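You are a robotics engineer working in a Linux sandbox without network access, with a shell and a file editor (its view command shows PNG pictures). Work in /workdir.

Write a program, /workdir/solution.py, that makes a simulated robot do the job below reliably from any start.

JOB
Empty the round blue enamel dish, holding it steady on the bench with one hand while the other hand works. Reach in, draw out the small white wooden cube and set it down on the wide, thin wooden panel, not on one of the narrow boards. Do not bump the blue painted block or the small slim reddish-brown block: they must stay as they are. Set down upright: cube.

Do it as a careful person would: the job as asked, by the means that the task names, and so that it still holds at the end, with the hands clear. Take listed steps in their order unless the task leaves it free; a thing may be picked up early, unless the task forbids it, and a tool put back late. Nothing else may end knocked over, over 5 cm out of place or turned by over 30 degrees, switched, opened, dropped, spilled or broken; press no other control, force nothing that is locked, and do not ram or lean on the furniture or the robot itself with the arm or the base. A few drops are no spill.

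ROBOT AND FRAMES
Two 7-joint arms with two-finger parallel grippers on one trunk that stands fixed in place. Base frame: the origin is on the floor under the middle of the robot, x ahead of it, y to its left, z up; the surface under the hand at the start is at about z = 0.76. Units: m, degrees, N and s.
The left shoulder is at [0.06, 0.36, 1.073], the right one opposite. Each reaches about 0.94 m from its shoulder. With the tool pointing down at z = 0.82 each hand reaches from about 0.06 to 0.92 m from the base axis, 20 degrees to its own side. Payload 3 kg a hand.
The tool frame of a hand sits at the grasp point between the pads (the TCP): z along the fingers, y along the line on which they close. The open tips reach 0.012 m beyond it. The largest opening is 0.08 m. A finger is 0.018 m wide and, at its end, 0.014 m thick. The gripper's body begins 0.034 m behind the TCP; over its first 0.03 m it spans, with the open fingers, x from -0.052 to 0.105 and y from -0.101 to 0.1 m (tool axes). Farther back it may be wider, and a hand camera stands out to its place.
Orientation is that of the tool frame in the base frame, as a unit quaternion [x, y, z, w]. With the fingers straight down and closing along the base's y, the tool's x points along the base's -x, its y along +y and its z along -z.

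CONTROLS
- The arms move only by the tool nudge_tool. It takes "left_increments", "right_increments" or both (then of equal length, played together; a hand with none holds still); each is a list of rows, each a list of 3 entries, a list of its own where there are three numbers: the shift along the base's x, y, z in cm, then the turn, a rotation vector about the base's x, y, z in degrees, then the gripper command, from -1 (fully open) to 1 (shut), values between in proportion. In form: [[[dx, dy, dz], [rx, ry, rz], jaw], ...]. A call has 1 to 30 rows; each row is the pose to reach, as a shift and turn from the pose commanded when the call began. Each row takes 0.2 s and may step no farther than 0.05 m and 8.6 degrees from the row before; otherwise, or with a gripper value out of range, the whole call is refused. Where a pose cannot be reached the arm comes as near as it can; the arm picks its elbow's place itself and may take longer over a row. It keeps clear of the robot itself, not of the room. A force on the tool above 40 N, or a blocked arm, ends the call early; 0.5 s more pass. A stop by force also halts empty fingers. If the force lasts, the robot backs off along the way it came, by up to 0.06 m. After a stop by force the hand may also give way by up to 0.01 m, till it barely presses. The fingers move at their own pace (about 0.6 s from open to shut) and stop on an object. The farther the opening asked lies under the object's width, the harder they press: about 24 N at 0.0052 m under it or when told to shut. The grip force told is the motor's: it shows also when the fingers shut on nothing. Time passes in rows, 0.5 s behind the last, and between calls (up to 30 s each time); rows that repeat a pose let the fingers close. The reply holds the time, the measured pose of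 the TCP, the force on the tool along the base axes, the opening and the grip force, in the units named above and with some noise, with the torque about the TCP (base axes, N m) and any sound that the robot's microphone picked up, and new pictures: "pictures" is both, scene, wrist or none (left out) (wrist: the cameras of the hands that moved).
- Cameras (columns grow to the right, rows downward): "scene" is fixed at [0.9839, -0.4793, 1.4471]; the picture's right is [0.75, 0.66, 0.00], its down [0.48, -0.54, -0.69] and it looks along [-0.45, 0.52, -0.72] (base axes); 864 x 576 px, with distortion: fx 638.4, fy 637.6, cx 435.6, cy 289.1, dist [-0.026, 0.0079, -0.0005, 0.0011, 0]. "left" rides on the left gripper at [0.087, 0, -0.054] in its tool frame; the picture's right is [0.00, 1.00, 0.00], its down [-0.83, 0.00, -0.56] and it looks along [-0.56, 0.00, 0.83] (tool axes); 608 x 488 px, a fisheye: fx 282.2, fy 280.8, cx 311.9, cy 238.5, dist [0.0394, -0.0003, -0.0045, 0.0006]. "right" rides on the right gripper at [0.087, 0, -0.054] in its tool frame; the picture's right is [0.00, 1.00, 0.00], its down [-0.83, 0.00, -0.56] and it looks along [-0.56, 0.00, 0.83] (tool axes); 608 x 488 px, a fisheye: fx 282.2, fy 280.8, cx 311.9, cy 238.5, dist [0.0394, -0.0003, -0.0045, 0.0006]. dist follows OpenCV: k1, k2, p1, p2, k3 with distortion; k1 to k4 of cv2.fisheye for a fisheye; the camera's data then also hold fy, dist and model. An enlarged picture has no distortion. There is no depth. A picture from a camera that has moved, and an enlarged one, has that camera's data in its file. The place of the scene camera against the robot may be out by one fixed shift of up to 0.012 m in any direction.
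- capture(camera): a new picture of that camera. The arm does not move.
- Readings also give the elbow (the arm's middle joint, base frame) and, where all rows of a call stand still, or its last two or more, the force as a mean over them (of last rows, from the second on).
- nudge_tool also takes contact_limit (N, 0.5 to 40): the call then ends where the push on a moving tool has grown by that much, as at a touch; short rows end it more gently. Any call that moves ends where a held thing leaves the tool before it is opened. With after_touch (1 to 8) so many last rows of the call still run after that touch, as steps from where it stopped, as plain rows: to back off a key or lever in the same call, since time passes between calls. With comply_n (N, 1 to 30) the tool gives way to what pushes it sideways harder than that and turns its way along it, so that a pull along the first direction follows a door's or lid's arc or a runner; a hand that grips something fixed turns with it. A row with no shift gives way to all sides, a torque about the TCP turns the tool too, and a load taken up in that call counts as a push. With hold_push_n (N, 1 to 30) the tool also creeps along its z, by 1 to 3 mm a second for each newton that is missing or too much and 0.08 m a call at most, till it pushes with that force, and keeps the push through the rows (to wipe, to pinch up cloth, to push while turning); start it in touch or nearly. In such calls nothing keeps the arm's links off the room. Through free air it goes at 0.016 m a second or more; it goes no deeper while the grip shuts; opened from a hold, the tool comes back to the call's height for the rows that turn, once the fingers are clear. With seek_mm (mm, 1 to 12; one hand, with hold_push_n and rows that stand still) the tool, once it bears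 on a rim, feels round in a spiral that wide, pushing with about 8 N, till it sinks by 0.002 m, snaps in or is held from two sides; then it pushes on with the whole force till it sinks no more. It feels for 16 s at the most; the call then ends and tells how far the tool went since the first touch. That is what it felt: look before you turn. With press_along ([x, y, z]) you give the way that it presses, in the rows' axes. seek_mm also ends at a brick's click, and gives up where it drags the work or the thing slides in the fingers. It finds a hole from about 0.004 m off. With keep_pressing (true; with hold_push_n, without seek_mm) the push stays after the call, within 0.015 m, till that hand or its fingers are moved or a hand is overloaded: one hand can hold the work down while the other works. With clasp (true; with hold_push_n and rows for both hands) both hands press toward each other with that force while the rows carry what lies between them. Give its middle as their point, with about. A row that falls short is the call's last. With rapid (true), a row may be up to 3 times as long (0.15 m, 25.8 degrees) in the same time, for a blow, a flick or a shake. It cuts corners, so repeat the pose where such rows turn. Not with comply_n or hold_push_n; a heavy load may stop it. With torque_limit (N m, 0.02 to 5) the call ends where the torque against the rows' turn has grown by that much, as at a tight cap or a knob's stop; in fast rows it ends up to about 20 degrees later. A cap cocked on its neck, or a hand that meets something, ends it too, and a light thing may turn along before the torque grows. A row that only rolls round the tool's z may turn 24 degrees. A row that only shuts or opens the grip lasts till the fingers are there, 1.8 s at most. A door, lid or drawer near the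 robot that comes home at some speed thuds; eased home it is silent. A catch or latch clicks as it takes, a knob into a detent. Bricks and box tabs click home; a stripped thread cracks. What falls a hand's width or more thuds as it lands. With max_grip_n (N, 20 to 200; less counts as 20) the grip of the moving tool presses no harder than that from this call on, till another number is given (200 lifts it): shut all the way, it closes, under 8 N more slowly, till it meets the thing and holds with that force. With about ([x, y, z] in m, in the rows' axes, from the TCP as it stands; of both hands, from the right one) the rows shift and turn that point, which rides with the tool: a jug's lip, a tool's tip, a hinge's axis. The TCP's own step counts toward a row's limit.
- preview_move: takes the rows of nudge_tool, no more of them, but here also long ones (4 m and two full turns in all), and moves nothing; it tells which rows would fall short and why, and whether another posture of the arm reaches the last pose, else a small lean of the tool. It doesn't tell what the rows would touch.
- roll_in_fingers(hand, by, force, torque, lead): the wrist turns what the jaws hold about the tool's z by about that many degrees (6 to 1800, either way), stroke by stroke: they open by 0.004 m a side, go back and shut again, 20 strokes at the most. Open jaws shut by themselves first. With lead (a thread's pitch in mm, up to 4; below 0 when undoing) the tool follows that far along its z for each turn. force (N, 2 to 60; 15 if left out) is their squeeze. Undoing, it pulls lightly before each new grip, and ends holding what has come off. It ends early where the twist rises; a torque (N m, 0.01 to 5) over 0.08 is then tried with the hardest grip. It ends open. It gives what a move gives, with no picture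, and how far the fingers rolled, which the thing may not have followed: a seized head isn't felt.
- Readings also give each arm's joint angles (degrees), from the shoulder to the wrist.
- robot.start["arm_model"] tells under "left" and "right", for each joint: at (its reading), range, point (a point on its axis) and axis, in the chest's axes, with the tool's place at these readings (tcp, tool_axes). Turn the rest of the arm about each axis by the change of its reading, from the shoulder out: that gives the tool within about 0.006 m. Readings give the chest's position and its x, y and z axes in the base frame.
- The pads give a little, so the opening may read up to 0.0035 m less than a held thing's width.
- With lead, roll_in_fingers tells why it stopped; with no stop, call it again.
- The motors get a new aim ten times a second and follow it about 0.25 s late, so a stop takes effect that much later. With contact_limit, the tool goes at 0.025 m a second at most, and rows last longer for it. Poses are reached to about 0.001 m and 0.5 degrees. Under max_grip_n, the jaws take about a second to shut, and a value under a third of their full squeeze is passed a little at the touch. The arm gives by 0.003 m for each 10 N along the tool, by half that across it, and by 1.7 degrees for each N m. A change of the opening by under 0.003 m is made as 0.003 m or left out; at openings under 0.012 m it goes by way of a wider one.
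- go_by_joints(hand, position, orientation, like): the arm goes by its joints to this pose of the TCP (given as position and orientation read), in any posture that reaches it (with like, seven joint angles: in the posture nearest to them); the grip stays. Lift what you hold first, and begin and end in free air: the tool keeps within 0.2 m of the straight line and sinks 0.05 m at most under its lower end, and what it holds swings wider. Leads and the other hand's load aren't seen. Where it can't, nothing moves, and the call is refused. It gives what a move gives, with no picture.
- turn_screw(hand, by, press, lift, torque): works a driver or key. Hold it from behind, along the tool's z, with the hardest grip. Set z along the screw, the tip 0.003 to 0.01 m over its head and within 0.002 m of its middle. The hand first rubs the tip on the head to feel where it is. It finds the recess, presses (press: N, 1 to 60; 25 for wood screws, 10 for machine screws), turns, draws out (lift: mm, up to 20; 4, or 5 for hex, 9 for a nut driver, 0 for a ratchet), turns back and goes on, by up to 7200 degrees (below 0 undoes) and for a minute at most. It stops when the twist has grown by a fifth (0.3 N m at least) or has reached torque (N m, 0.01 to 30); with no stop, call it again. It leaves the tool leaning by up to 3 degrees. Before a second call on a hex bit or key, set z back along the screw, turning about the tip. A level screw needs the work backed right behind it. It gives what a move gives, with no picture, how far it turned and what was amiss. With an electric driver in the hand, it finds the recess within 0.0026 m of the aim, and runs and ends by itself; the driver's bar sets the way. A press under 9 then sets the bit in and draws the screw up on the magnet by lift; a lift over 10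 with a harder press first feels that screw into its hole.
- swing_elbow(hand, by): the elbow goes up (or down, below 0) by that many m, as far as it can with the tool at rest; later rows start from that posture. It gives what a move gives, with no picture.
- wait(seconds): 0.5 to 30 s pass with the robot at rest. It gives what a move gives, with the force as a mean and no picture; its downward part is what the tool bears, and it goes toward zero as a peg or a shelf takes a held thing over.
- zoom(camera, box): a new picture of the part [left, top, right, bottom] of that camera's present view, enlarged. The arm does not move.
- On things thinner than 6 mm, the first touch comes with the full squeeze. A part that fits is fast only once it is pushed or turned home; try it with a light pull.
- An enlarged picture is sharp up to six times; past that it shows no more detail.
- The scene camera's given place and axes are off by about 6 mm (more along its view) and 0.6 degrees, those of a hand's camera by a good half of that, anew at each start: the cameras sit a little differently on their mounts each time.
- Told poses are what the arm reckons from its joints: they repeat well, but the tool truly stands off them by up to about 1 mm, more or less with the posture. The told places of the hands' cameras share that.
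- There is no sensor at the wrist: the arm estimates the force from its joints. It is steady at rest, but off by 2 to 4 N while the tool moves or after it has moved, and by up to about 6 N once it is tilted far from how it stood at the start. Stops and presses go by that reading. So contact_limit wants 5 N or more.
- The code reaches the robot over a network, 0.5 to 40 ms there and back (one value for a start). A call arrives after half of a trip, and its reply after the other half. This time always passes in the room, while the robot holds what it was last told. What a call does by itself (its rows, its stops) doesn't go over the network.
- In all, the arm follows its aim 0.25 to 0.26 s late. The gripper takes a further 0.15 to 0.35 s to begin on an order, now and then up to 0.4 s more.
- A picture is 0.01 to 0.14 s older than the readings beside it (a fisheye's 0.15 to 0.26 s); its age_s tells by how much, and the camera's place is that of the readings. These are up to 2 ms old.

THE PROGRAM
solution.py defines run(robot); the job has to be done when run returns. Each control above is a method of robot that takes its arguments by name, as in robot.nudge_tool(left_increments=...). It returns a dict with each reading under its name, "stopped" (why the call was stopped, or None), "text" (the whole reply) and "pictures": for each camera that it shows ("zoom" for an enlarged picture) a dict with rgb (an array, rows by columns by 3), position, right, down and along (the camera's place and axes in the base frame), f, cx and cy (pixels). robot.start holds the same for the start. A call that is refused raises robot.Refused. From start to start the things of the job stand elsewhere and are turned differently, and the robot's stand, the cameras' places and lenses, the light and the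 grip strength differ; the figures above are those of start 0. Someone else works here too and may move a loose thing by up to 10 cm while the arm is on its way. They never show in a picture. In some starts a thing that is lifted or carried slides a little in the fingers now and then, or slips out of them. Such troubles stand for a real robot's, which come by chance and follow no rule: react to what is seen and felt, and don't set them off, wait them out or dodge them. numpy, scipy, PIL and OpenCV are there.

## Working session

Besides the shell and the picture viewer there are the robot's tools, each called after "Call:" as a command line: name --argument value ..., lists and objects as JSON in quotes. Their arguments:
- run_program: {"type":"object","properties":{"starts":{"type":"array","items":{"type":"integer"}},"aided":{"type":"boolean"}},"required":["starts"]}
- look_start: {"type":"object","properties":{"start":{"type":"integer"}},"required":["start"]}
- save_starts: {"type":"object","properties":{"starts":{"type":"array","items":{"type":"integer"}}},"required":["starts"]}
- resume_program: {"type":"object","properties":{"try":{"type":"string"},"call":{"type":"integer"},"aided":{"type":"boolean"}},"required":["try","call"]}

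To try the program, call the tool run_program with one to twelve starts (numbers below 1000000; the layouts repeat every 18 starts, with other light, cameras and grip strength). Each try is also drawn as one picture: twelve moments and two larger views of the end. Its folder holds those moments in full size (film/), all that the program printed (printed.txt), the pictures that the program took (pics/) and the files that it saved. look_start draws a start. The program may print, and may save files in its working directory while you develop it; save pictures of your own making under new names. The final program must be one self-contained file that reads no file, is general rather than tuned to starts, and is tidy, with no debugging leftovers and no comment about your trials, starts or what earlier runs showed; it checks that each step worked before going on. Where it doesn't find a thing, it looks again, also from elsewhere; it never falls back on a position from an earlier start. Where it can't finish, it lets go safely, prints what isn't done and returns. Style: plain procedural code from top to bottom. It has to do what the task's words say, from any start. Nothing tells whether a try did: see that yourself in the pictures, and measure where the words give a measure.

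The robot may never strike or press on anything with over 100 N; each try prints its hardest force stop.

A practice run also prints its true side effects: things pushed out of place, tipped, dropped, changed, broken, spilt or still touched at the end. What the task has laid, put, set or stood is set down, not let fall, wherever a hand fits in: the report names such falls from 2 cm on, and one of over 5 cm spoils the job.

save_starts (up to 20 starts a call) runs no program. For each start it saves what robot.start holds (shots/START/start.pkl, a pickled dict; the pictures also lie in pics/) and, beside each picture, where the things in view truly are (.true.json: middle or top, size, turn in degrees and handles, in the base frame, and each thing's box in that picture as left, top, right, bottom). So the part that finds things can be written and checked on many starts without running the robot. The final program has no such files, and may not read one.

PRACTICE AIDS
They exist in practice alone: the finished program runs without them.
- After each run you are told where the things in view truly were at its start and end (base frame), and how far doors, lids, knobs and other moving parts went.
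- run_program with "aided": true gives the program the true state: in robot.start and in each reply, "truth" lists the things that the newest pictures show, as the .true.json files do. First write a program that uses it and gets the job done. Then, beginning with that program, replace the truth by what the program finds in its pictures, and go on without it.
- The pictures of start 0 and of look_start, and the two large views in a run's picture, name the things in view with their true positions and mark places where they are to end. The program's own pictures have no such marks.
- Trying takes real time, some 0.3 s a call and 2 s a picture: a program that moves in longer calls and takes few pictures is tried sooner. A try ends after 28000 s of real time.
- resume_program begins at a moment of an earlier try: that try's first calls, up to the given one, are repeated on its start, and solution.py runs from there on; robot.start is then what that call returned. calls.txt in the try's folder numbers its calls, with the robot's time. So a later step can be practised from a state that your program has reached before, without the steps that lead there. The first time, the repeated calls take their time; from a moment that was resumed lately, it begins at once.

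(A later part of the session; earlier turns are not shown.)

View /workdir/pics/m_l0.png

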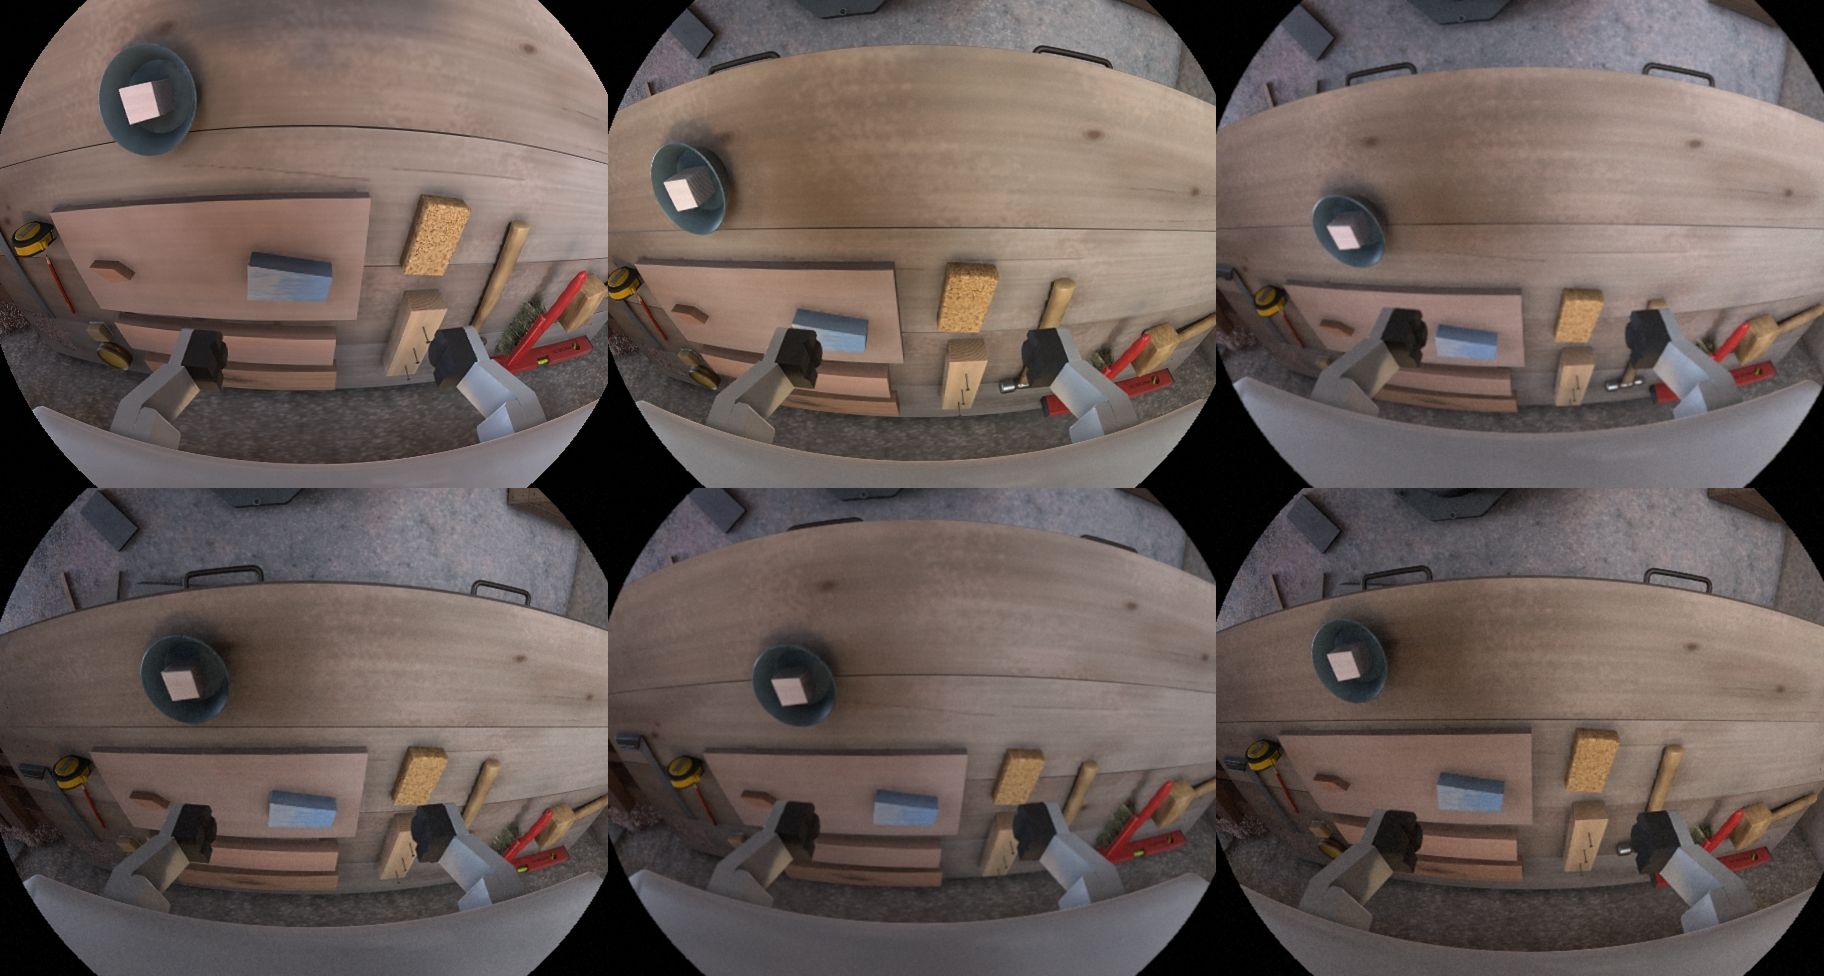

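```bash
cd /workdir; cat > solution.py <<'E'
import numpy as np, pickle
from scipy.spatial.transform import Rotation as Rot
def T(r,n):
    return [t for t in r['truth'] if t['name']==n][0]
def rows(r,hand,p,R,jaw):
    p0=np.array(r[hand+'_position']);R0=Rot.from_quat(r[hand+'_orientation'])
    d=np.array(p)-p0; rv=(R*R0.inv()).as_rotvec(degrees=True)
    n=int(max(1,np.ceil(np.linalg.norm(d)/0.03),np.ceil(np.linalg.norm(rv)/7)))
    return [[(d*100*(i+1)/n).tolist(),(rv*(i+1)/n).tolist(),jaw] for i in range(n)]
def go(robot,r,hand,p,R,jaw=-1,**k):
    r=robot.nudge_tool(**{hand+'_increments':rows(r,hand,p,R,jaw)},**k)
    print(r['text']);return r
DOWN=Rot.from_quat([0,1,0,0])
def run(robot):
    r=robot.start
    print(type(r['truth']), list(r.keys()))
    d=np.array(T(r,'enamel dish')['centre'])
    c=r['pictures']['scene']
    def box(p,w):
        v=p-c['position'];z=v@c['along'];u=c['cx']+c['f']*(v@c['right'])/z;vv=c['cy']+c['f']*(v@c['down'])/z
        return [int(u-w*1.5),int(vv-w),int(u+w*1.5),int(vv+w)]
    robot.zoom(camera='scene',box=box(d,50))
    r=go(robot,r,'right',[d[0],d[1]-0.35,1.05],DOWN)
    r=go(robot,r,'left',[d[0]+0.06,d[1],0.9],DOWN,pictures='both')
    robot.zoom(camera='scene',box=box(d+[0.06,0,0.17],130))
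    R=Rot.from_euler('z',90,degrees=True)*DOWN
    r=go(robot,r,'left',[d[0]+0.06,d[1],0.9],R,pictures='both')
    robot.zoom(camera='scene',box=box(d+[0.06,0,0.17],130))
    R=Rot.from_euler('z',-90,degrees=True)*DOWN
    r=go(robot,r,'left',[d[0]+0.06,d[1],0.9],DOWN)
    r=go(robot,r,'left',[d[0]+0.06,d[1],0.9],R,pictures='both')
    robot.zoom(camera='scene',box=box(d+[0.06,0,0.17],130))
    r=go(robot,r,'left',[d[0],d[1]+0.2,0.9],R)
    R=Rot.from_euler('x',-55,degrees=True)*R
    p=robot.preview_move(left_increments=rows(r,'left',[d[0],d[1]+0.15,0.85],R,-1)); print(p)
E
```

```text
(no output)
```

Call:
run_program --starts '[4]' --aided true

```text
start 4: the program ran to its end; ended at 16 s after 11 calls; force stops 0; side effects: none; picture: runs/002_start4/film.png
truly, at the start (base frame, m): enamel dish middle [0.595, 0.02, 0.778], turned -90.0 degrees; cube offcut middle [0.596, 0.019, 0.784], turned -90.0 degrees; spare panel top top [0.83, 0.02, 0.778], turned -90.0 degrees; painted offcut middle [0.825, 0.159, 0.793], turned -90.0 degrees; slim offcut middle [0.832, -0.122, 0.788], turned -90.0 degrees; yellow tape lock middle [0.772, -0.245, 0.799], slid to 0.0 (shut 0.0, open 0.01); yellow tape measure middle [0.765, -0.285, 0.795], turned 80.0 degrees; sanding block middle [0.775, 0.35, 0.775], turned -5.0 degrees; yellow tape hook middle [0.767, -0.273, 0.769], slid to -0.0 (shut 0.0, open 0.554); spare panel middle [0.83, 0.02, 0.769], turned -89.0 degrees; sundries drawer middle [0.593, 0.04, 0.632], slid to 0.0 (shut 0.0, open 0.32)
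truly, at the end (base frame, m): enamel dish middle [0.595, 0.02, 0.778], turned -90.0 degrees; cube offcut middle [0.596, 0.019, 0.784], turned -90.0 degrees; spare panel top top [0.83, 0.02, 0.778], turned -90.0 degrees; painted offcut middle [0.825, 0.159, 0.793], turned -90.0 degrees; slim offcut middle [0.832, -0.122, 0.788], turned -90.0 degrees; sanding block middle [0.775, 0.35, 0.775], turned -5.0 degrees; yellow tape measure middle [0.765, -0.285, 0.795], turned 80.0 degrees; yellow tape lock middle [0.772, -0.245, 0.799], slid to 0.0 (shut 0.0, open 0.01); yellow tape hook middle [0.767, -0.273, 0.769], slid to -0.0 (shut 0.0, open 0.554); spare panel middle [0.83, 0.02, 0.769], turned -89.0 degrees; small try square middle [0.843, -0.47, 0.765], turned 0.0 degrees; front nail middle [0.925, 0.365, 0.818], slid to 0.0 (shut 0.0, open 0.029); middle nail middle [0.985, 0.365, 0.818], slid to 0.0 (shut 0.0, open 0.029); red pencil middle [0.905, -0.33, 0.764], turned -10.0 degrees; nailed block middle [0.985, 0.365, 0.782], turned 0.0 degrees
truly, parts that move: yellow tape lock slides from 0 (shut) to 10 (open) mm: 0 at the start, 0 to 0 on the way, 0 at the end; yellow tape hook slides from 0 (shut) to 554 (open) mm: -0 at the start, -0 to -0 on the way, -0 at the end; sundries drawer slides from 0 (shut) to 320 (open) mm: 0 at the start, 0 to 0 on the way, 0 at the end; front nail slides from 0 (shut) to 29 (open) mm: 0 at the start, 0 to 0 on the way, 0 at the end; tool drawer slides from 0 (shut) to 320 (open) mm: 0 at the start, 0 to 0 on the way, 0 at the end; middle nail slides from 0 (shut) to 29 (open) mm: 0 at the start, 0 to 0 on the way, 0 at the end
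e tool's z of: [170.0, -200.0]
chest position: [-0.0001, -0.0001, 1.073]
chest axes: [[1.0, 0.0001, 0.0], [-0.0001, 1.0, 0.0001], [0.0, -0.0001, 1.0]]
{'stopped': None, 'text': 'every row is in reach', 'every row is in reach': '', 'truth': [{'name': 'enamel dish', 'centre': [0.595, 0.02, 0.778], 'size': [0.12, 0.117, 0.036], 'yaw': -90.0, 'tilt': 0, 'foot_top_z': [0.76, 0.796]}, {'name': 'cube offcut', 'centre': [0.596, 0.019, 0.784], 'size': [0.044, 0.039, 0.04], 'yaw': -90.0, 'tilt': 0, 'foot_top_z': [0.764, 0.804]}, {'name': 'spare panel top', 'top': [0.83, 0.02, 0.778], 'size': [0.44, 0.19], 'yaw': -90.0}, {'name': 'painted offcut', 'centre': [0.825, 0.159, 0.793], 'size': [0.113, 0.062, 0.03], 'yaw': -90.0, 'tilt': 0, 'foot_top_z': [0.778, 0.808]}, {'name': 'slim offcut', 'centre': [0.832, -0.122, 0.788], 'size': [0.077, 0.03, 0.02], 'yaw': -90.0, 'tilt': 0, 'foot_top_z': [0.778, 0.798]}, {'name': 'sanding block', 'centre': [0.775, 0.35, 0.775], 'size': [0.11, 0.062, 0.03], 'yaw': -5.0, 'tilt': 0, 'foot_top_z': [0.76, 0.79]}, {'name': 'yellow tape measure', 'centre': [0.765, -0.285, 0.795], 'size': [0.072, 0.035, 0.07], 'yaw': 80.0, 'tilt': 0, 'foot_top_z': [0.76, 0.83]}, {'name': 'yellow tape lock', 'centre': [0.772, -0.245, 0.799], 'handles': [[0.773, -0.242, 0.799]], 'moves': 'slides', 'axis': [0.0, 0.0, -1.0], 'now': 0.0, 'shut_open': [0.0, 0.01]}, {'name': 'sundries drawer', 'centre': [0.593, 0.04, 0.632], 'handles': [[0.384, 0.04, 0.65]], 'moves': 'slides', 'axis': [-1.0, 0.0, 0.0], 'now': 0.0, 'shut_open': [0.0, 0.32]}, {'name': 'yellow tape hook', 'centre': [0.767, -0.273, 0.769], 'handles': [[0.771, -0.249, 0.766]], 'moves': 'slides', 'axis': [0.17, 0.98, 0.0], 'now': -0.0, 'shut_open': [0.0, 0.554]}, {'name': 'spare panel', 'centre': [0.83, 0.02, 0.769], 'size':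 [0.48, 0.215, 0.018], 'yaw': -89.0, 'tilt': 0, 'foot_top_z': [0.76, 0.778]}, {'name': 'small try square', 'centre': [0.843, -0.47, 0.765], 'size': [0.285, 0.12, 0.016], 'yaw': 0.0, 'tilt': 2, 'foot_top_z': [0.753, 0.777]}, {'name': 'tool drawer', 'centre': [0.593, 0.5, 0.632], 'handles': [[0.384, 0.5, 0.65]], 'moves': 'slides', 'axis': [-1.0, 0.0, 0.0], 'now': 0.0, 'shut_open': [0.0, 0.32]}, {'name': 'red pencil', 'centre': [0.905, -0.33, 0.764], 'size': [0.17, 0.009, 0.007], 'yaw': -10.0, 'tilt': 0, 'foot_top_z': [0.76, 0.767]}, {'name': 'nailed block', 'centre': [0.985, 0.365, 0.782], 'size': [0.2, 0.06, 0.045], 'yaw': 0.0, 'tilt': 0, 'foot_top_z': [0.76, 0.805]}], 'pictures': {}}
```

```bash
cd /workdir; ls runs/002_start4 runs/002_start4/pics; cat runs/002_start4/calls.txt | cut -c1-200; grep -v -E "^(chest|right_|left_wrist|left_grip)" runs/002_start4/printed.txt | cut -c1-300 | head -70; cat runs/002_start4/pics/001_zoom.json
```

```text
runs/002_start4:
calls.txt
film
film.png
pics
printed.txt
solution.py

runs/002_start4/pics:
000_left.json
000_left.png
000_right.json
000_right.png
000_scene.json
000_scene.png
001_zoom.json
001_zoom.png
003_left.json
003_left.png
003_scene.json
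003_scene.png
004_zoom.json
004_zoom.png
005_left.json
005_left.png
005_scene.json
005_scene.png
006_zoom.json
006_zoom.png
008_left.json
008_left.png
008_scene.json
008_scene.png
009_zoom.json
009_zoom.png
1 0.0 s zoom
2 1.8 s nudge_tool
3 4.1 s nudge_tool
4 4.2 s zoom
5 7.4 s nudge_tool
6 7.5 s zoom
7 10.8 s nudge_tool
8 13.9 s nudge_tool
9 13.9 s zoom
10 15.9 s nudge_tool
11 15.9 s preview_move
<class 'list'> ['stopped', 'text', 'time_s', 'left_position', 'left_orientation', 'left_wrist_force', 'left_wrist_torque', 'left_finger_gap', 'left_grip_force', 'left_joint angles', 'left_elbow', 'right_position', 'right_orientation', 'right_wrist_force', 'right_wrist_torque', 'right_finger_gap', 'r
time_s: 1.8
left_position: [0.5311, 0.1833, 1.0464]
left_orientation: [0.0, 1.0, 0.0, -0.001]
left_finger_gap: 0.0799
left_joint angles: [15.2, -5.9, 5.3, 129.3, 0.7, 56.7, 20.1]
left_elbow: [0.105, 0.3399, 1.3962]
right joints allow a turn about the tool's z of: [110.0, -210.0]
time_s: 4.1
left_position: [0.6551, 0.0194, 0.9]
left_orientation: [0.0, 1.0, 0.001, -0.002]
left_finger_gap: 0.0799
left_joint angles: [23.3, 35.1, 7.7, 94.2, -5.6, 51.3, 33.1]
left_elbow: [0.2837, 0.252, 1.2839]
left joints allow a turn about the tool's z of: [270.0, -110.0]
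time_s: 7.4
left_position: [0.6556, 0.0198, 0.9004]
left_orientation: [0.708, -0.706, 0.001, -0.002]
left_finger_gap: 0.0799
left_joint angles: [37.0, 35.0, -8.5, 94.5, 6.0, 50.8, 116.3]
left_elbow: [0.265, 0.22, 1.2849]
left joints allow a turn about the tool's z of: [360.0, -20.0]
time_s: 10.8
left_position: [0.6545, 0.0205, 0.8993]
left_orientation: [0.003, 1.0, 0.001, 0.0]
left_finger_gap: 0.0799
left_joint angles: [23.5, 34.9, 7.3, 94.6, -5.6, 50.8, 32.7]
left_elbow: [0.283, 0.2521, 1.2851]
left joints allow a turn about the tool's z of: [270.0, -110.0]
time_s: 13.9
left_position: [0.655, 0.0201, 0.9003]
left_orientation: [0.707, 0.708, 0.001, 0.002]
left_finger_gap: 0.0799
left_joint angles: [10.4, 36.9, 22.9, 94.5, -17.3, 51.8, -50.0]
left_elbow: [0.301, 0.2833, 1.28]
left joints allow a turn about the tool's z of: [180.0, -200.0]
time_s: 15.9
left_position: [0.5951, 0.2197, 0.8995]
left_orientation: [0.706, 0.708, -0.001, 0.001]
left_finger_gap: 0.0799
left_joint angles: [-8.6, 16.5, 23.2, 126.3, -10.0, 38.8, -68.1]
left_elbow: [0.2252, 0.352, 1.3541]
left joints allow a turn about the tool's z of: [170.0, -200.0]
{'stopped': None, 'text': 'every row is in reach', 'every row is in reach': '', 'truth': [{'name': 'enamel dish', 'centre': [0.595, 0.02, 0.778], 'size': [0.12, 0.117, 0.036], 'yaw': -90.0, 'tilt': 0, 'foot_top_z': [0.76, 0.796]}, {'name': 'cube offcut', 'centre': [0.596, 0.019, 0.784], 'size': [0.0
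{"position": [0.6843, 0.6974, 1.401], "right": [-0.993, 0.118, 0.0], "down": [0.0704, 0.5918, -0.803], "along": [-0.0948, -0.7974, -0.596], "f": 4064.6, "cx": 395.4, "cy": -120.5, "age_s": 0.107}
```

```bash
cd /workdir; cat > mont.py <<'E'
import sys
from PIL import Image
out,cols,scale=sys.argv[1],int(sys.argv[2]),float(sys.argv[3])
ims=[Image.open(f).convert('RGB') for f in sys.argv[4:]]
ims=[i.resize((int(i.width*scale),int(i.height*scale)),Image.LANCZOS) for i in ims]
w=max(i.width for i in ims);h=max(i.height for i in ims)
M=Image.new('RGB',(w*cols,h*((len(ims)+cols-1)//cols)))
for k,i in enumerate(ims): M.paste(i,(w*(k%cols),h*(k//cols)))
M.save(out)
E
P=runs/002_start4/pics; python3 mont.py pics/a.png 2 1 $P/001_zoom.png $P/004_zoom.png $P/006_zoom.png $P/009_zoom.png $P/003_left.png $P/008_left.png
```

```text
(no output)
```

View /workdir/pics/a.png

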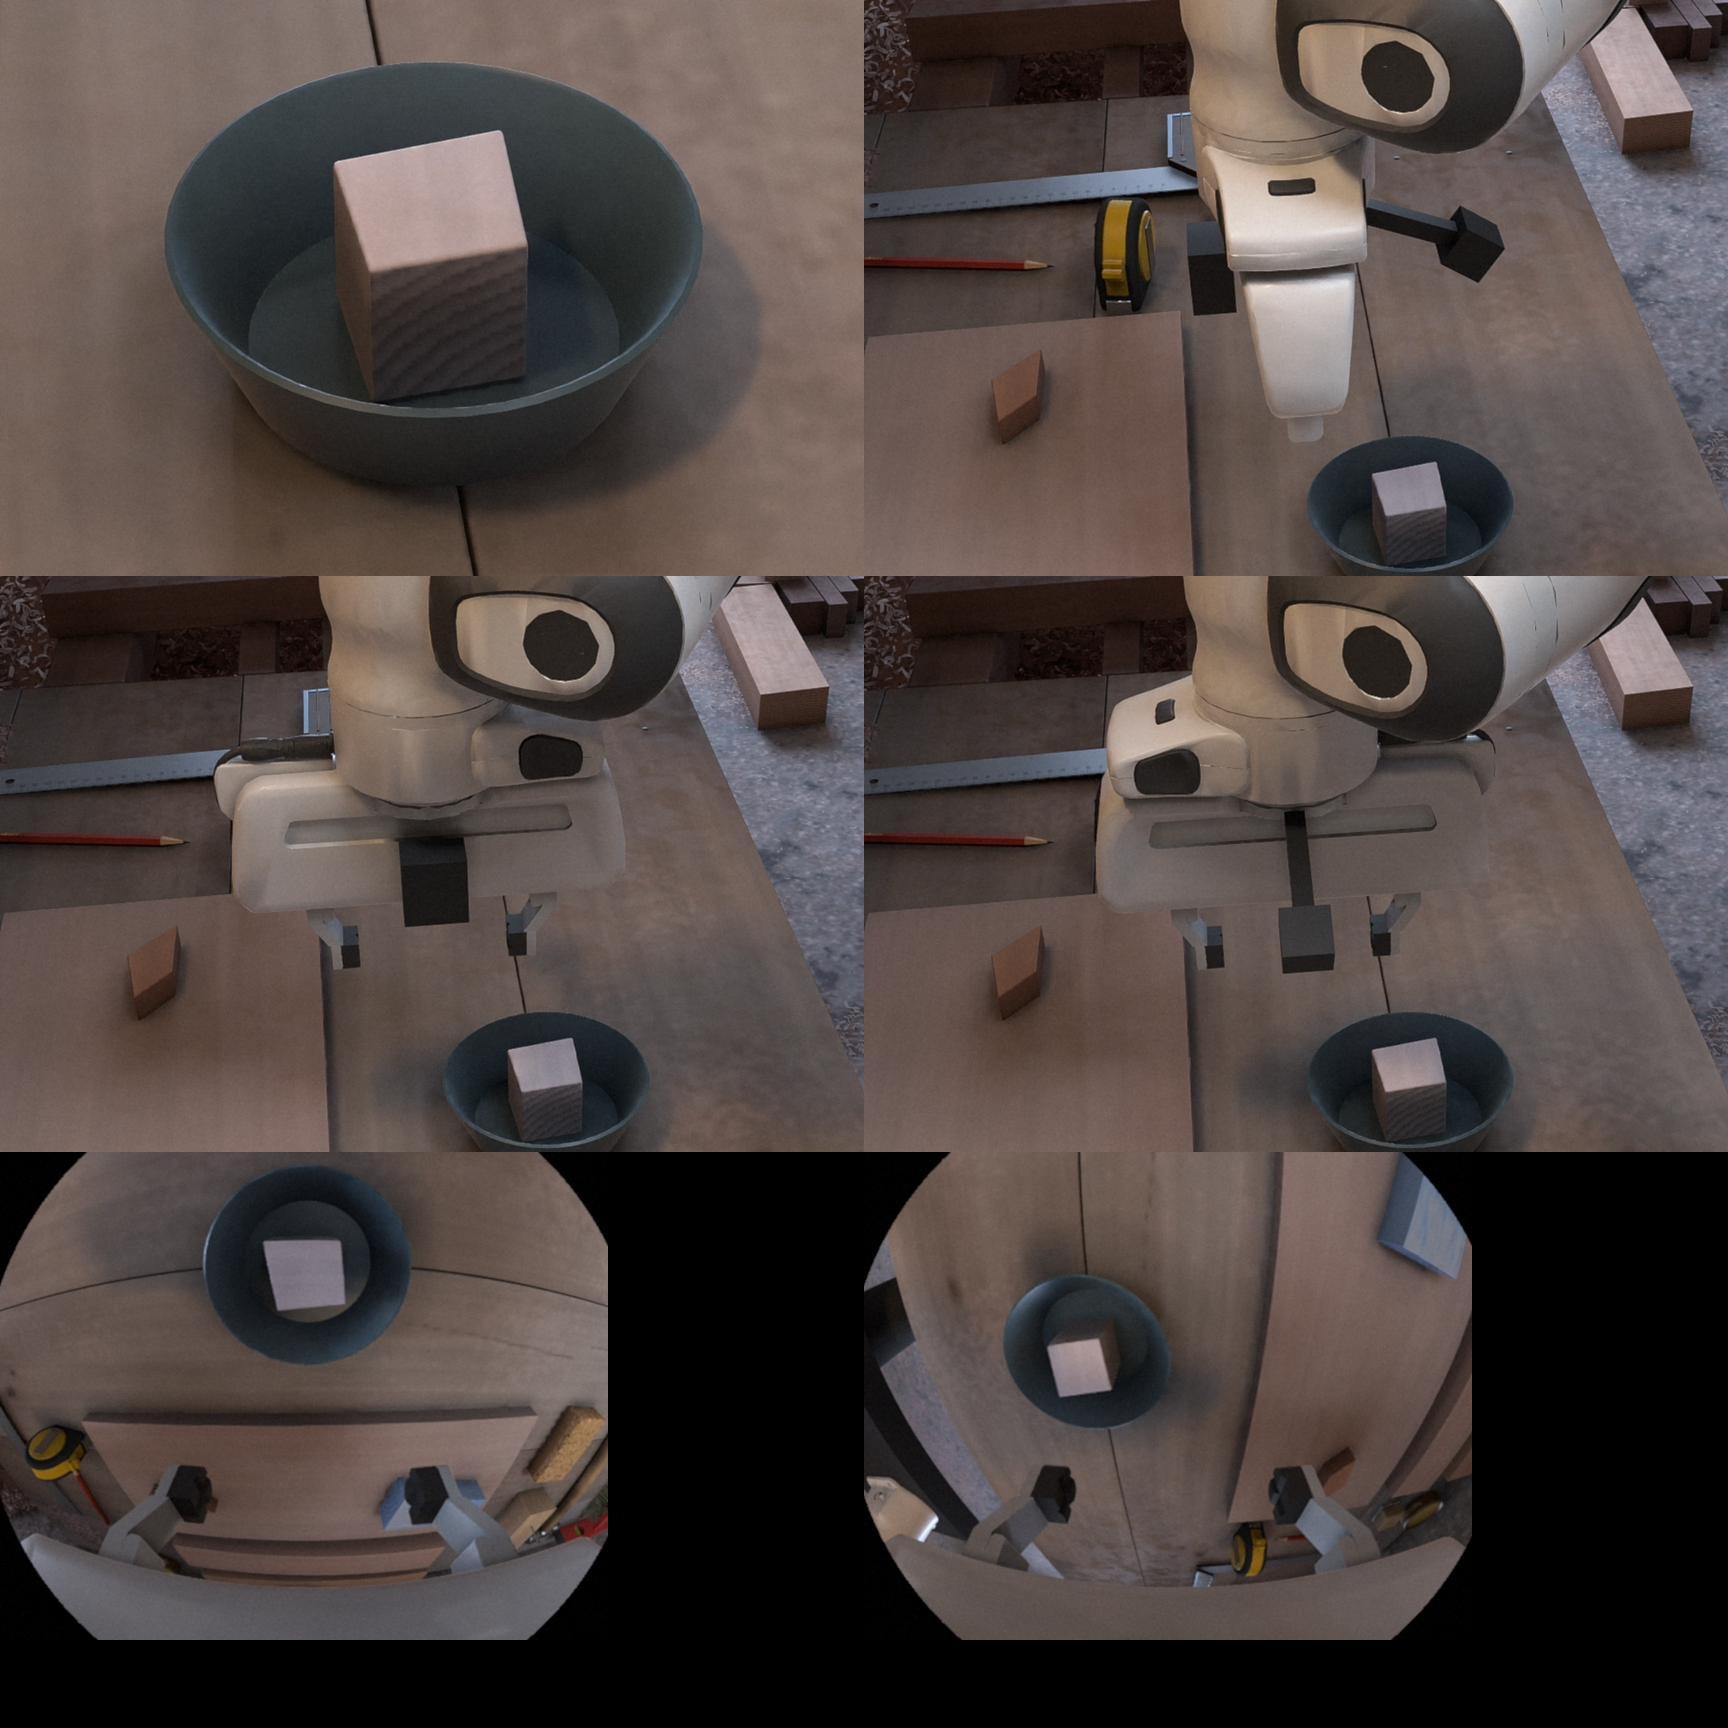

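```bash
cd /workdir; cat > cam.py <<'E'
import numpy as np, json, cv2
from PIL import Image
def load(f):
    c=json.load(open(f.replace('.png','.json')))
    c={k:(np.array(v) if isinstance(v,list) else v) for k,v in c.items()}
    c['rgb']=np.array(Image.open(f).convert('RGB'));return c
def project(c,P):
    v=np.asarray(P,float)-c['position']
    x,y,z=v@c['right'],v@c['down'],v@c['along']
    d=c.get('dist')
    if c.get('model')=='fisheye':
        r=np.hypot(x,y)+1e-12;t=np.arctan2(r,z);t2=t*t
        s=t*(1+t2*(d[0]+t2*(d[1]+t2*(d[2]+t2*d[3]))))/r
        a,b=x*s,y*s
    else:
        a,b=x/z,y/z
        if d is not None:
            r2=a*a+b*b;k=1+r2*(d[0]+r2*(d[1]+r2*d[4]))
            a,b=a*k+2*d[2]*a*b+d[3]*(r2+2*a*a),b*k+d[2]*(r2+2*b*b)+2*d[3]*a*b
    return np.stack([c['cx']+c['f']*a,c['cy']+c.get('fy',c['f'])*b],-1)
def plane(c,o,u,v,w,h,res):
    a,b=np.meshgrid((np.arange(w)-w/2)*res,(np.arange(h)-h/2)*res)
    P=np.array(o)+a[...,None]*np.array(u)+b[...,None]*np.array(v)
    uv=project(c,P).astype(np.float32)
    return cv2.remap(c['rgb'],uv[...,0],uv[...,1],cv2.INTER_CUBIC)
def grid(im,res,step=0.01):
    im=im.copy();h,w=im.shape[:2];s=step/res
    o=im.copy()
    for k in range(-40,41):
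        col=(255,255,0) if k%5==0 else (0,255,0)
        cv2.line(o,(int(round(w/2+k*s)),0),(int(round(w/2+k*s)),h),col,1);cv2.line(o,(0,int(round(h/2+k*s))),(w,int(round(h/2+k*s))),col,1)
    return cv2.addWeighted(im,.7,o,.3,0)
E
python3 -c "
from cam import *
c=load('runs/002_start4/pics/003_left.png')
ims=[grid(plane(c,[0.595,0.02,z],[0,1,0],[1,0,0],560,560,0.00025),0.00025) for z in (0.804,0.796,0.764)]
c=load('runs/002_start4/pics/004_zoom.png')
ims2=[grid(plane(c,[0.655,0.02+dy,0.95],[-1,0,0],[0,0,-1],560,560,0.0005),0.0005) for dy in (0,0.1)]
c=load('runs/002_start4/pics/009_zoom.png')
ims2.append(grid(plane(c,[0.655,0.02+0.02,0.95],[-1,0,0],[0,0,-1],560,560,0.0005),0.0005))
Image.fromarray(np.vstack([np.hstack(ims),np.hstack(ims2)])).save('pics/a.png')
"
```

```text
(no output)
```

View /workdir/pics/a.png

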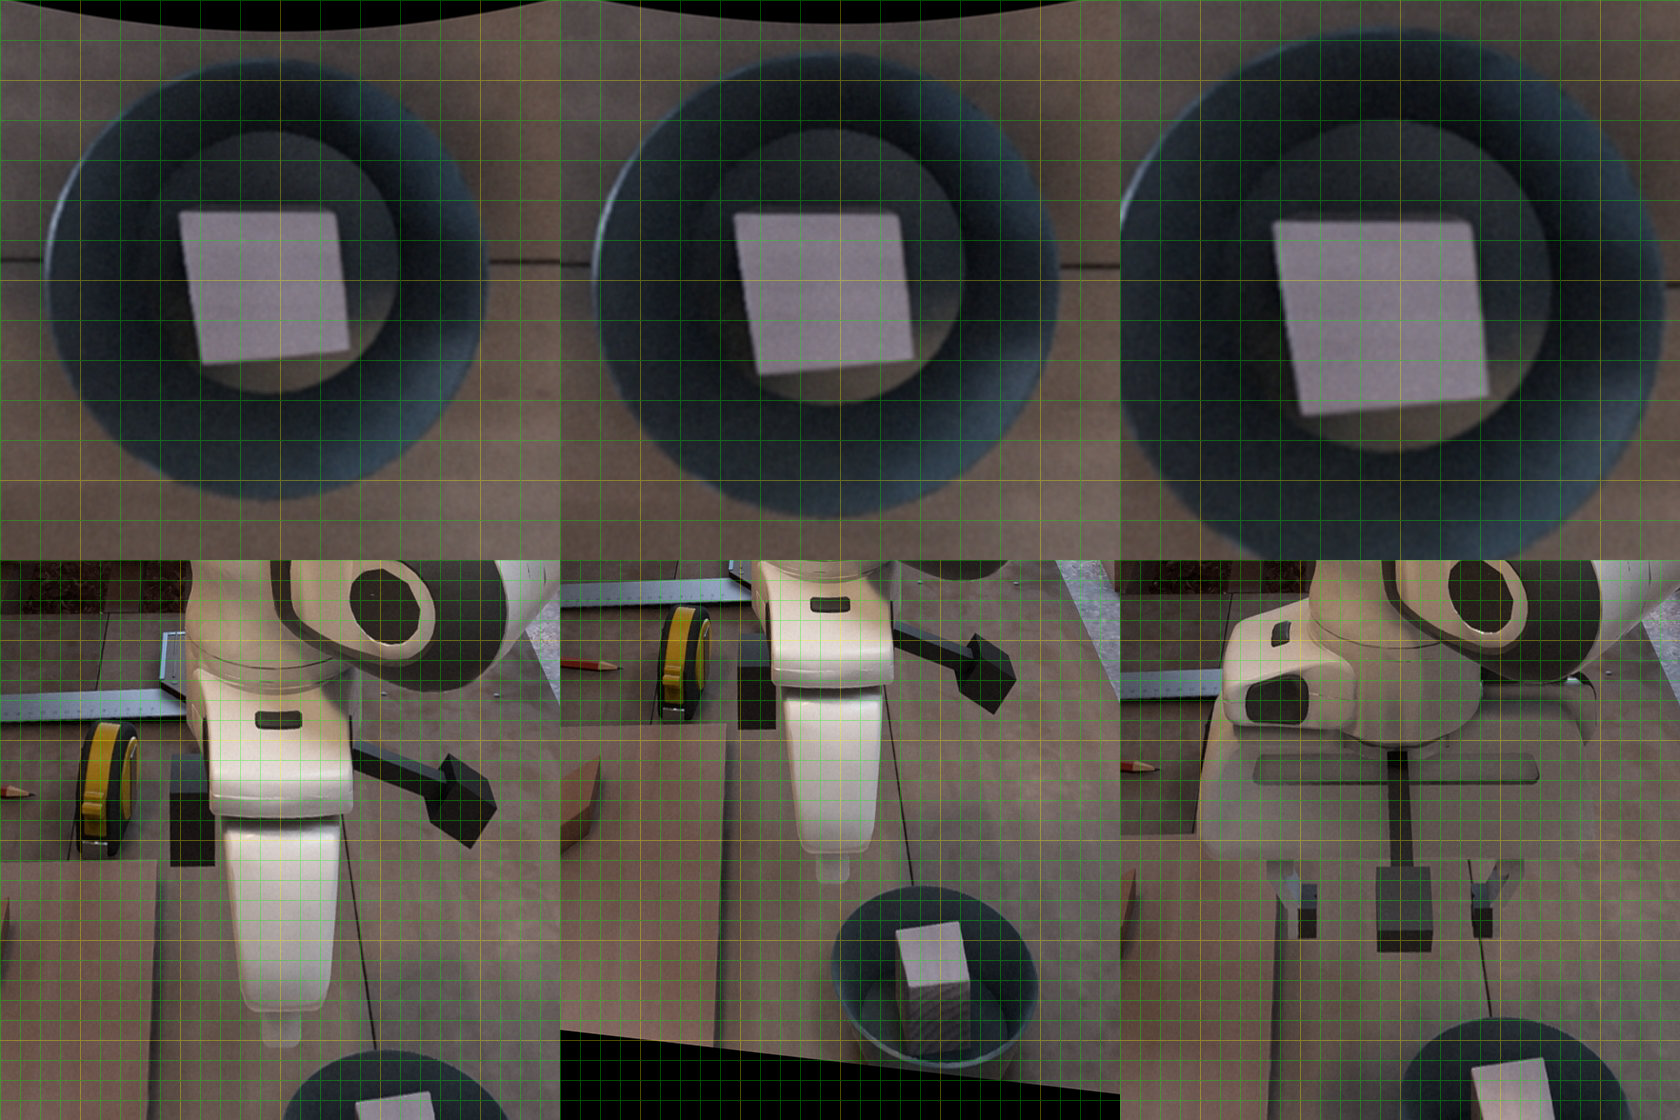

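```bash
cd /workdir; cat > geo.py <<'E'
import numpy as np, itertools
from scipy.spatial import ConvexHull, cKDTree
from scipy.spatial.transform import Rotation as Rot
def boxp(x,y,z): return [list(p) for p in itertools.product(x,y,z)]
def cyl(r,z0,z1,n=12): return [[r*np.cos(a),r*np.sin(a),z] for a in np.arange(n)*2*np.pi/n for z in(z0,z1)]
def parts(gap):
    P=[boxp((-.018,.018),(-.095,.095),(-.035,))+boxp((-.02,.02),(-.101,.1),(-.045,))+boxp((-.03,.03),(-.101,.1),(-.1,)),
       boxp((-.052,-.025),(-.016,.016),(-.053,-.1)),
       [[.107,s*.015,-.064] for s in(-1,1)]+[[.095,s*.015,-.043] for s in(-1,1)]+[[.072,s*.015,-.06] for s in(-1,1)]+[[.085,s*.015,-.082] for s in(-1,1)],
       boxp((.03,),(-.006,.006),(-.085,-.1))+boxp((.08,),(-.006,.006),(-.06,-.075)),
       cyl(.046,-.103,-.16),boxp((-.036,.036),(0,.095),(-.108,-.15)),cyl(.056,-.16,-.29)]
    for s in(-1,1):
        P.append(boxp((-.009,.009),(s*gap/2,s*(gap/2+.014)),(.012,-.008)))
        P.append(boxp((-.009,.009),(s*gap/2,s*(gap/2+.014)),(-.008,))+boxp((-.0105,.0105),(s*(gap/2+.008),s*(gap/2+.027)),(-.036,)))
    return [np.array(p) for p in P]
def samp(p,h=0.005):
    H=ConvexHull(p);o=[]
    for t in H.simplices:
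        a,b,c=p[t];n=int(max(np.linalg.norm(a-b),np.linalg.norm(a-c),np.linalg.norm(b-c))/h)+1
        for i in range(n+1):
            for j in range(n+1-i):o.append(a+(b-a)*i/n+(c-a)*j/n)
    o=np.array(o);_,k=np.unique(np.round(o/h*1.3),axis=0,return_index=True)
    return np.vstack([o[k],p])
class Hand:
    def __init__(s,gap):
        s.P=parts(gap);s.S=[samp(p,0.005 if p[:,2].max()>-.1 else 0.012) for p in s.P];s.pts=np.vstack(s.S);s.tree=cKDTree(s.pts)
        s.body=np.vstack(s.S[:7]); s.V=np.vstack(s.P[:7])
        s.eq=[ConvexHull(p).equations for p in s.P]
    def dist(s,q):
        d=s.tree.query(q,distance_upper_bound=0.06)[0]
        m=d.min()
        if m<0.006:
            qq=q[d<0.03]
            return min((qq@e[:,:3].T+e[:,3]).max(1).min() for e in s.eq)
        return min(m,0.06)
def Rz(a):return Rot.from_euler('z',a,degrees=True)
def Ry(a):return Rot.from_euler('y',a,degrees=True)
def Rx(a):return Rot.from_euler('x',a,degrees=True)
DOWN=Rot.from_quat([0,1,0,0])
E
cat > opt.py <<'E'
from geo import *
from scipy.optimize import differential_evolution
import sys
A=Hand(0.056);B=Hand(0.008)
cube=samp(np.array(boxp((-.02,.02),(-.02,.02),(.764,.804))))
def env(pts):
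    r=np.hypot(pts[:,0],pts[:,1]); 
    return min(pts[:,2].min()-0.76, np.hypot(np.maximum(r-0.059,0),np.maximum(pts[:,2]-0.796,0)).min())
def pose(v):
    g,off,zc,psi,al,be=v
    Ra=Ry(g)*DOWN; pa=np.array([off,0,zc])
    Rb=Rz(psi)*Rx(-al)*Ry(be)*DOWN
    low=Rb.apply(np.array(boxp((-.009,.009),(0,),(.012,))));low=low[low[:,2].argmin()]
    pb=Rz(psi).apply([0,0.055,0.796-0.009])-low
    return Ra,pa,Rb,pb
def f(v,show=False):
    Ra,pa,Rb,pb=pose(v)
    qb=Rb.apply(B.pts)+pb
    d=A.dist(Ra.inv().apply(qb-pa))
    ea=env(Ra.apply(A.body)+pa);eb=env(Rb.apply(B.body)+pb)
    dc=B.dist(Rb.inv().apply(cube-pb))
    if show:print(np.round(v,3),'hands %.3f envA %.3f envB %.3f cube %.3f'%(d,ea,eb,dc))
    return -(d-3*max(0,0.008-ea)-3*max(0,0.008-eb)-3*max(0,0.006-dc))
for gb in((-45,0),(0,55)):
  for pb in((-90,90),):
   for bb in((-70,0),(0,70)):
    r=differential_evolution(f,[gb,(-.008,.008),(.79,.797),pb,(0,24),bb],popsize=8,maxiter=35,seed=1,polish=False)
    f(r.x,True)
E
time python3 opt.py
```

```text
[-2.2882e+01 -7.0000e-03  7.9400e-01 -8.9921e+01  2.1062e+01 -3.5230e+00] hands -0.006 envA 0.023 envB 0.036 cube 0.018
[-3.9544e+01 -8.0000e-03  7.9500e-01 -4.9439e+01  1.8464e+01  6.3993e+01] hands 0.022 envA 0.008 envB 0.009 cube 0.010
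[ 5.2682e+01  8.0000e-03  7.9700e-01  5.3345e+01  9.8440e+00 -4.1856e+01] hands 0.017 envA 0.008 envB 0.008 cube 0.010
[5.0143e+01 8.0000e-03 7.9600e-01 8.7671e+01 2.3996e+01 4.7270e+01] hands 0.011 envA 0.008 envB 0.011 cube 0.019
real	1m5.201s
user	1m28.854s
sys	0m0.283s
```

```bash
cd /workdir; cat > solution.py <<'E'
import numpy as np, pickle
from scipy.spatial.transform import Rotation as Rot
def rows(r,hand,p,R,jaw,n=None):
    p0=np.array(r[hand+'_position']);R0=Rot.from_quat(r[hand+'_orientation'])
    d=np.array(p)-p0; rv=(R*R0.inv()).as_rotvec(degrees=True)
    n=n or int(max(1,np.ceil(np.linalg.norm(d)/0.03),np.ceil(np.linalg.norm(rv)/7)))
    return [[(d*100*(i+1)/n).tolist(),(rv*(i+1)/n).tolist(),jaw] for i in range(n)]
def go(robot,r,hand,p,R,jaw=-1,**k):
    r=robot.nudge_tool(**{hand+'_increments':rows(r,hand,p,R,jaw)},**k)
    print(hand,r['stopped'],r[hand+'_position'],r[hand+'_joint angles']);return r
DOWN=Rot.from_quat([0,1,0,0])
def Rz(a):return Rot.from_euler('z',a,degrees=True)
def Ry(a):return Rot.from_euler('y',a,degrees=True)
def Rx(a):return Rot.from_euler('x',a,degrees=True)
def run(robot):
    r=robot.start
    r=go(robot,r,'left',[0.55,0.2,1.0],Rx(-0)*DOWN)
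    r=go(robot,r,'right',[0.55,-0.1,1.0],DOWN)
    print(robot.preview_move(left_increments=rows(r,'left',[0.55,0.05,1.0],DOWN,-1,30))['text'])
    RL=Rz(-90)*Ry(-40)*DOWN; RR=Rz(90)*Ry(-40)*DOWN
    r=go(robot,r,'left',[0.55,0.2,1.0],RL)
    r=go(robot,r,'right',[0.55,0.0,1.0],RR)
    print(robot.preview_move(left_increments=rows(r,'left',[0.55,0.1,1.0],RL,-1,20))['text'])
    r=go(robot,r,'left',[0.55,0.13,1.0],RL)
    print(robot.preview_move(left_increments=rows(r,'left',[0.55,0.01,1.0],RL,-1,30))['text'])
    print(robot.preview_move(left_increments=rows(r,'left',[0.607,-0.02,1.0],RL,-1,30))['text'])
    robot.capture(camera='scene')
E
```

```text
(no output)
```

Call:
run_program --starts '[4]'

```text
start 4: the program ran to its end; ended at 10 s after 10 calls; force stops 0; side effects: none; picture: runs/003_start4/film.png
truly, at the start (base frame, m): enamel dish middle [0.595, 0.02, 0.778], turned -90.0 degrees; cube offcut middle [0.596, 0.019, 0.784], turned -90.0 degrees; spare panel top top [0.83, 0.02, 0.778], turned -90.0 degrees; painted offcut middle [0.825, 0.159, 0.793], turned -90.0 degrees; slim offcut middle [0.832, -0.122, 0.788], turned -90.0 degrees; yellow tape lock middle [0.772, -0.245, 0.799], slid to 0.0 (shut 0.0, open 0.01); yellow tape measure middle [0.765, -0.285, 0.795], turned 80.0 degrees; sanding block middle [0.775, 0.35, 0.775], turned -5.0 degrees; yellow tape hook middle [0.767, -0.273, 0.769], slid to -0.0 (shut 0.0, open 0.554); spare panel middle [0.83, 0.02, 0.769], turned -89.0 degrees; sundries drawer middle [0.593, 0.04, 0.632], slid to 0.0 (shut 0.0, open 0.32)
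truly, at the end (base frame, m): enamel dish middle [0.595, 0.02, 0.778], turned -90.0 degrees; cube offcut middle [0.596, 0.019, 0.784], turned -90.0 degrees; spare panel top top [0.83, 0.02, 0.778], turned -90.0 degrees; painted offcut middle [0.825, 0.159, 0.793], turned -90.0 degrees; slim offcut middle [0.832, -0.122, 0.788], turned -90.0 degrees; spare panel middle [0.83, 0.02, 0.769], turned -89.0 degrees; sundries drawer middle [0.593, 0.04, 0.632], slid to 0.0 (shut 0.0, open 0.32); yellow tape lock middle [0.772, -0.245, 0.799], slid to 0.0 (shut 0.0, open 0.01); sanding block middle [0.775, 0.35, 0.775], turned -5.0 degrees; yellow tape measure middle [0.765, -0.285, 0.795], turned 80.0 degrees; yellow tape hook middle [0.767, -0.273, 0.769], slid to -0.0 (shut 0.0, open 0.554)
truly, parts that move: yellow tape lock slides from 0 (shut) to 10 (open) mm: 0 at the start, 0 to 0 on the way, 0 at the end; yellow tape hook slides from 0 (shut) to 554 (open) mm: -0 at the start, -0 to -0 on the way, -0 at the end; sundries drawer slides from 0 (shut) to 320 (open) mm: 0 at the start, 0 to 0 on the way, 0 at the end
left None [0.5502, 0.1996, 1.0003] [13.9, -0.4, 4.1, 130.1, 0.1, 50.4, 18.0]
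right None [0.5502, -0.0998, 0.9999] [13.8, 6.0, 14.5, 122.3, -2.0, 52.0, 29.4]
every row is in reach
left None [0.5501, 0.2009, 0.9999] [15.3, -0.2, -7.6, 133.9, 52.4, 53.8, -117.4]
right None [0.5505, 0.0002, 1.0002] [4.7, 10.5, 27.3, 123.7, 53.1, 37.2, -100.3]
every row is in reach
left None [0.5499, 0.1299, 0.9998] [19.6, 1.9, -2.9, 131.8, 55.0, 48.7, -112.2]
every row is in reach
every row is in reach
```

```bash
cd /workdir; python3 - <<'E'
s=open('solution.py').read()
s=s[:s.index('def run')]
open('head.py','w').write(s)
open('solution.py','w').write(s+'''
def run(robot):
    r=robot.start
    RL=Rz(-90)*Ry(-40)*DOWN; RR=Rz(90)*Ry(-40)*DOWN
    r=go(robot,r,'left',[0.55,0.25,1.0],DOWN)
    r=go(robot,r,'right',[0.55,-0.1,1.0],DOWN)
    for y in (0.16,0.14,0.13,0.12,0.11,0.105):
        r=go(robot,r,'left',[0.55,y,1.0],DOWN,contact_limit=6)
        if r['stopped']: print(r['text']);break
    r=go(robot,r,'left',[0.55,0.25,1.0],DOWN)
    r=go(robot,r,'left',[0.55,0.25,1.0],RL)
    r=go(robot,r,'right',[0.55,0.0,1.0],RR)
    r=go(robot,r,'left',[0.607,0.1,1.0],RL,0.6)
    for y in (0.06,0.04,0.03,0.02,0.01,0.0,-0.01):
        r=go(robot,r,'left',[0.607,y,1.0],RL,0.6,contact_limit=6)
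        if r['stopped']: print(r['text']);break
    robot.capture(camera='scene')
''')
E
```

```text
(no output)
```

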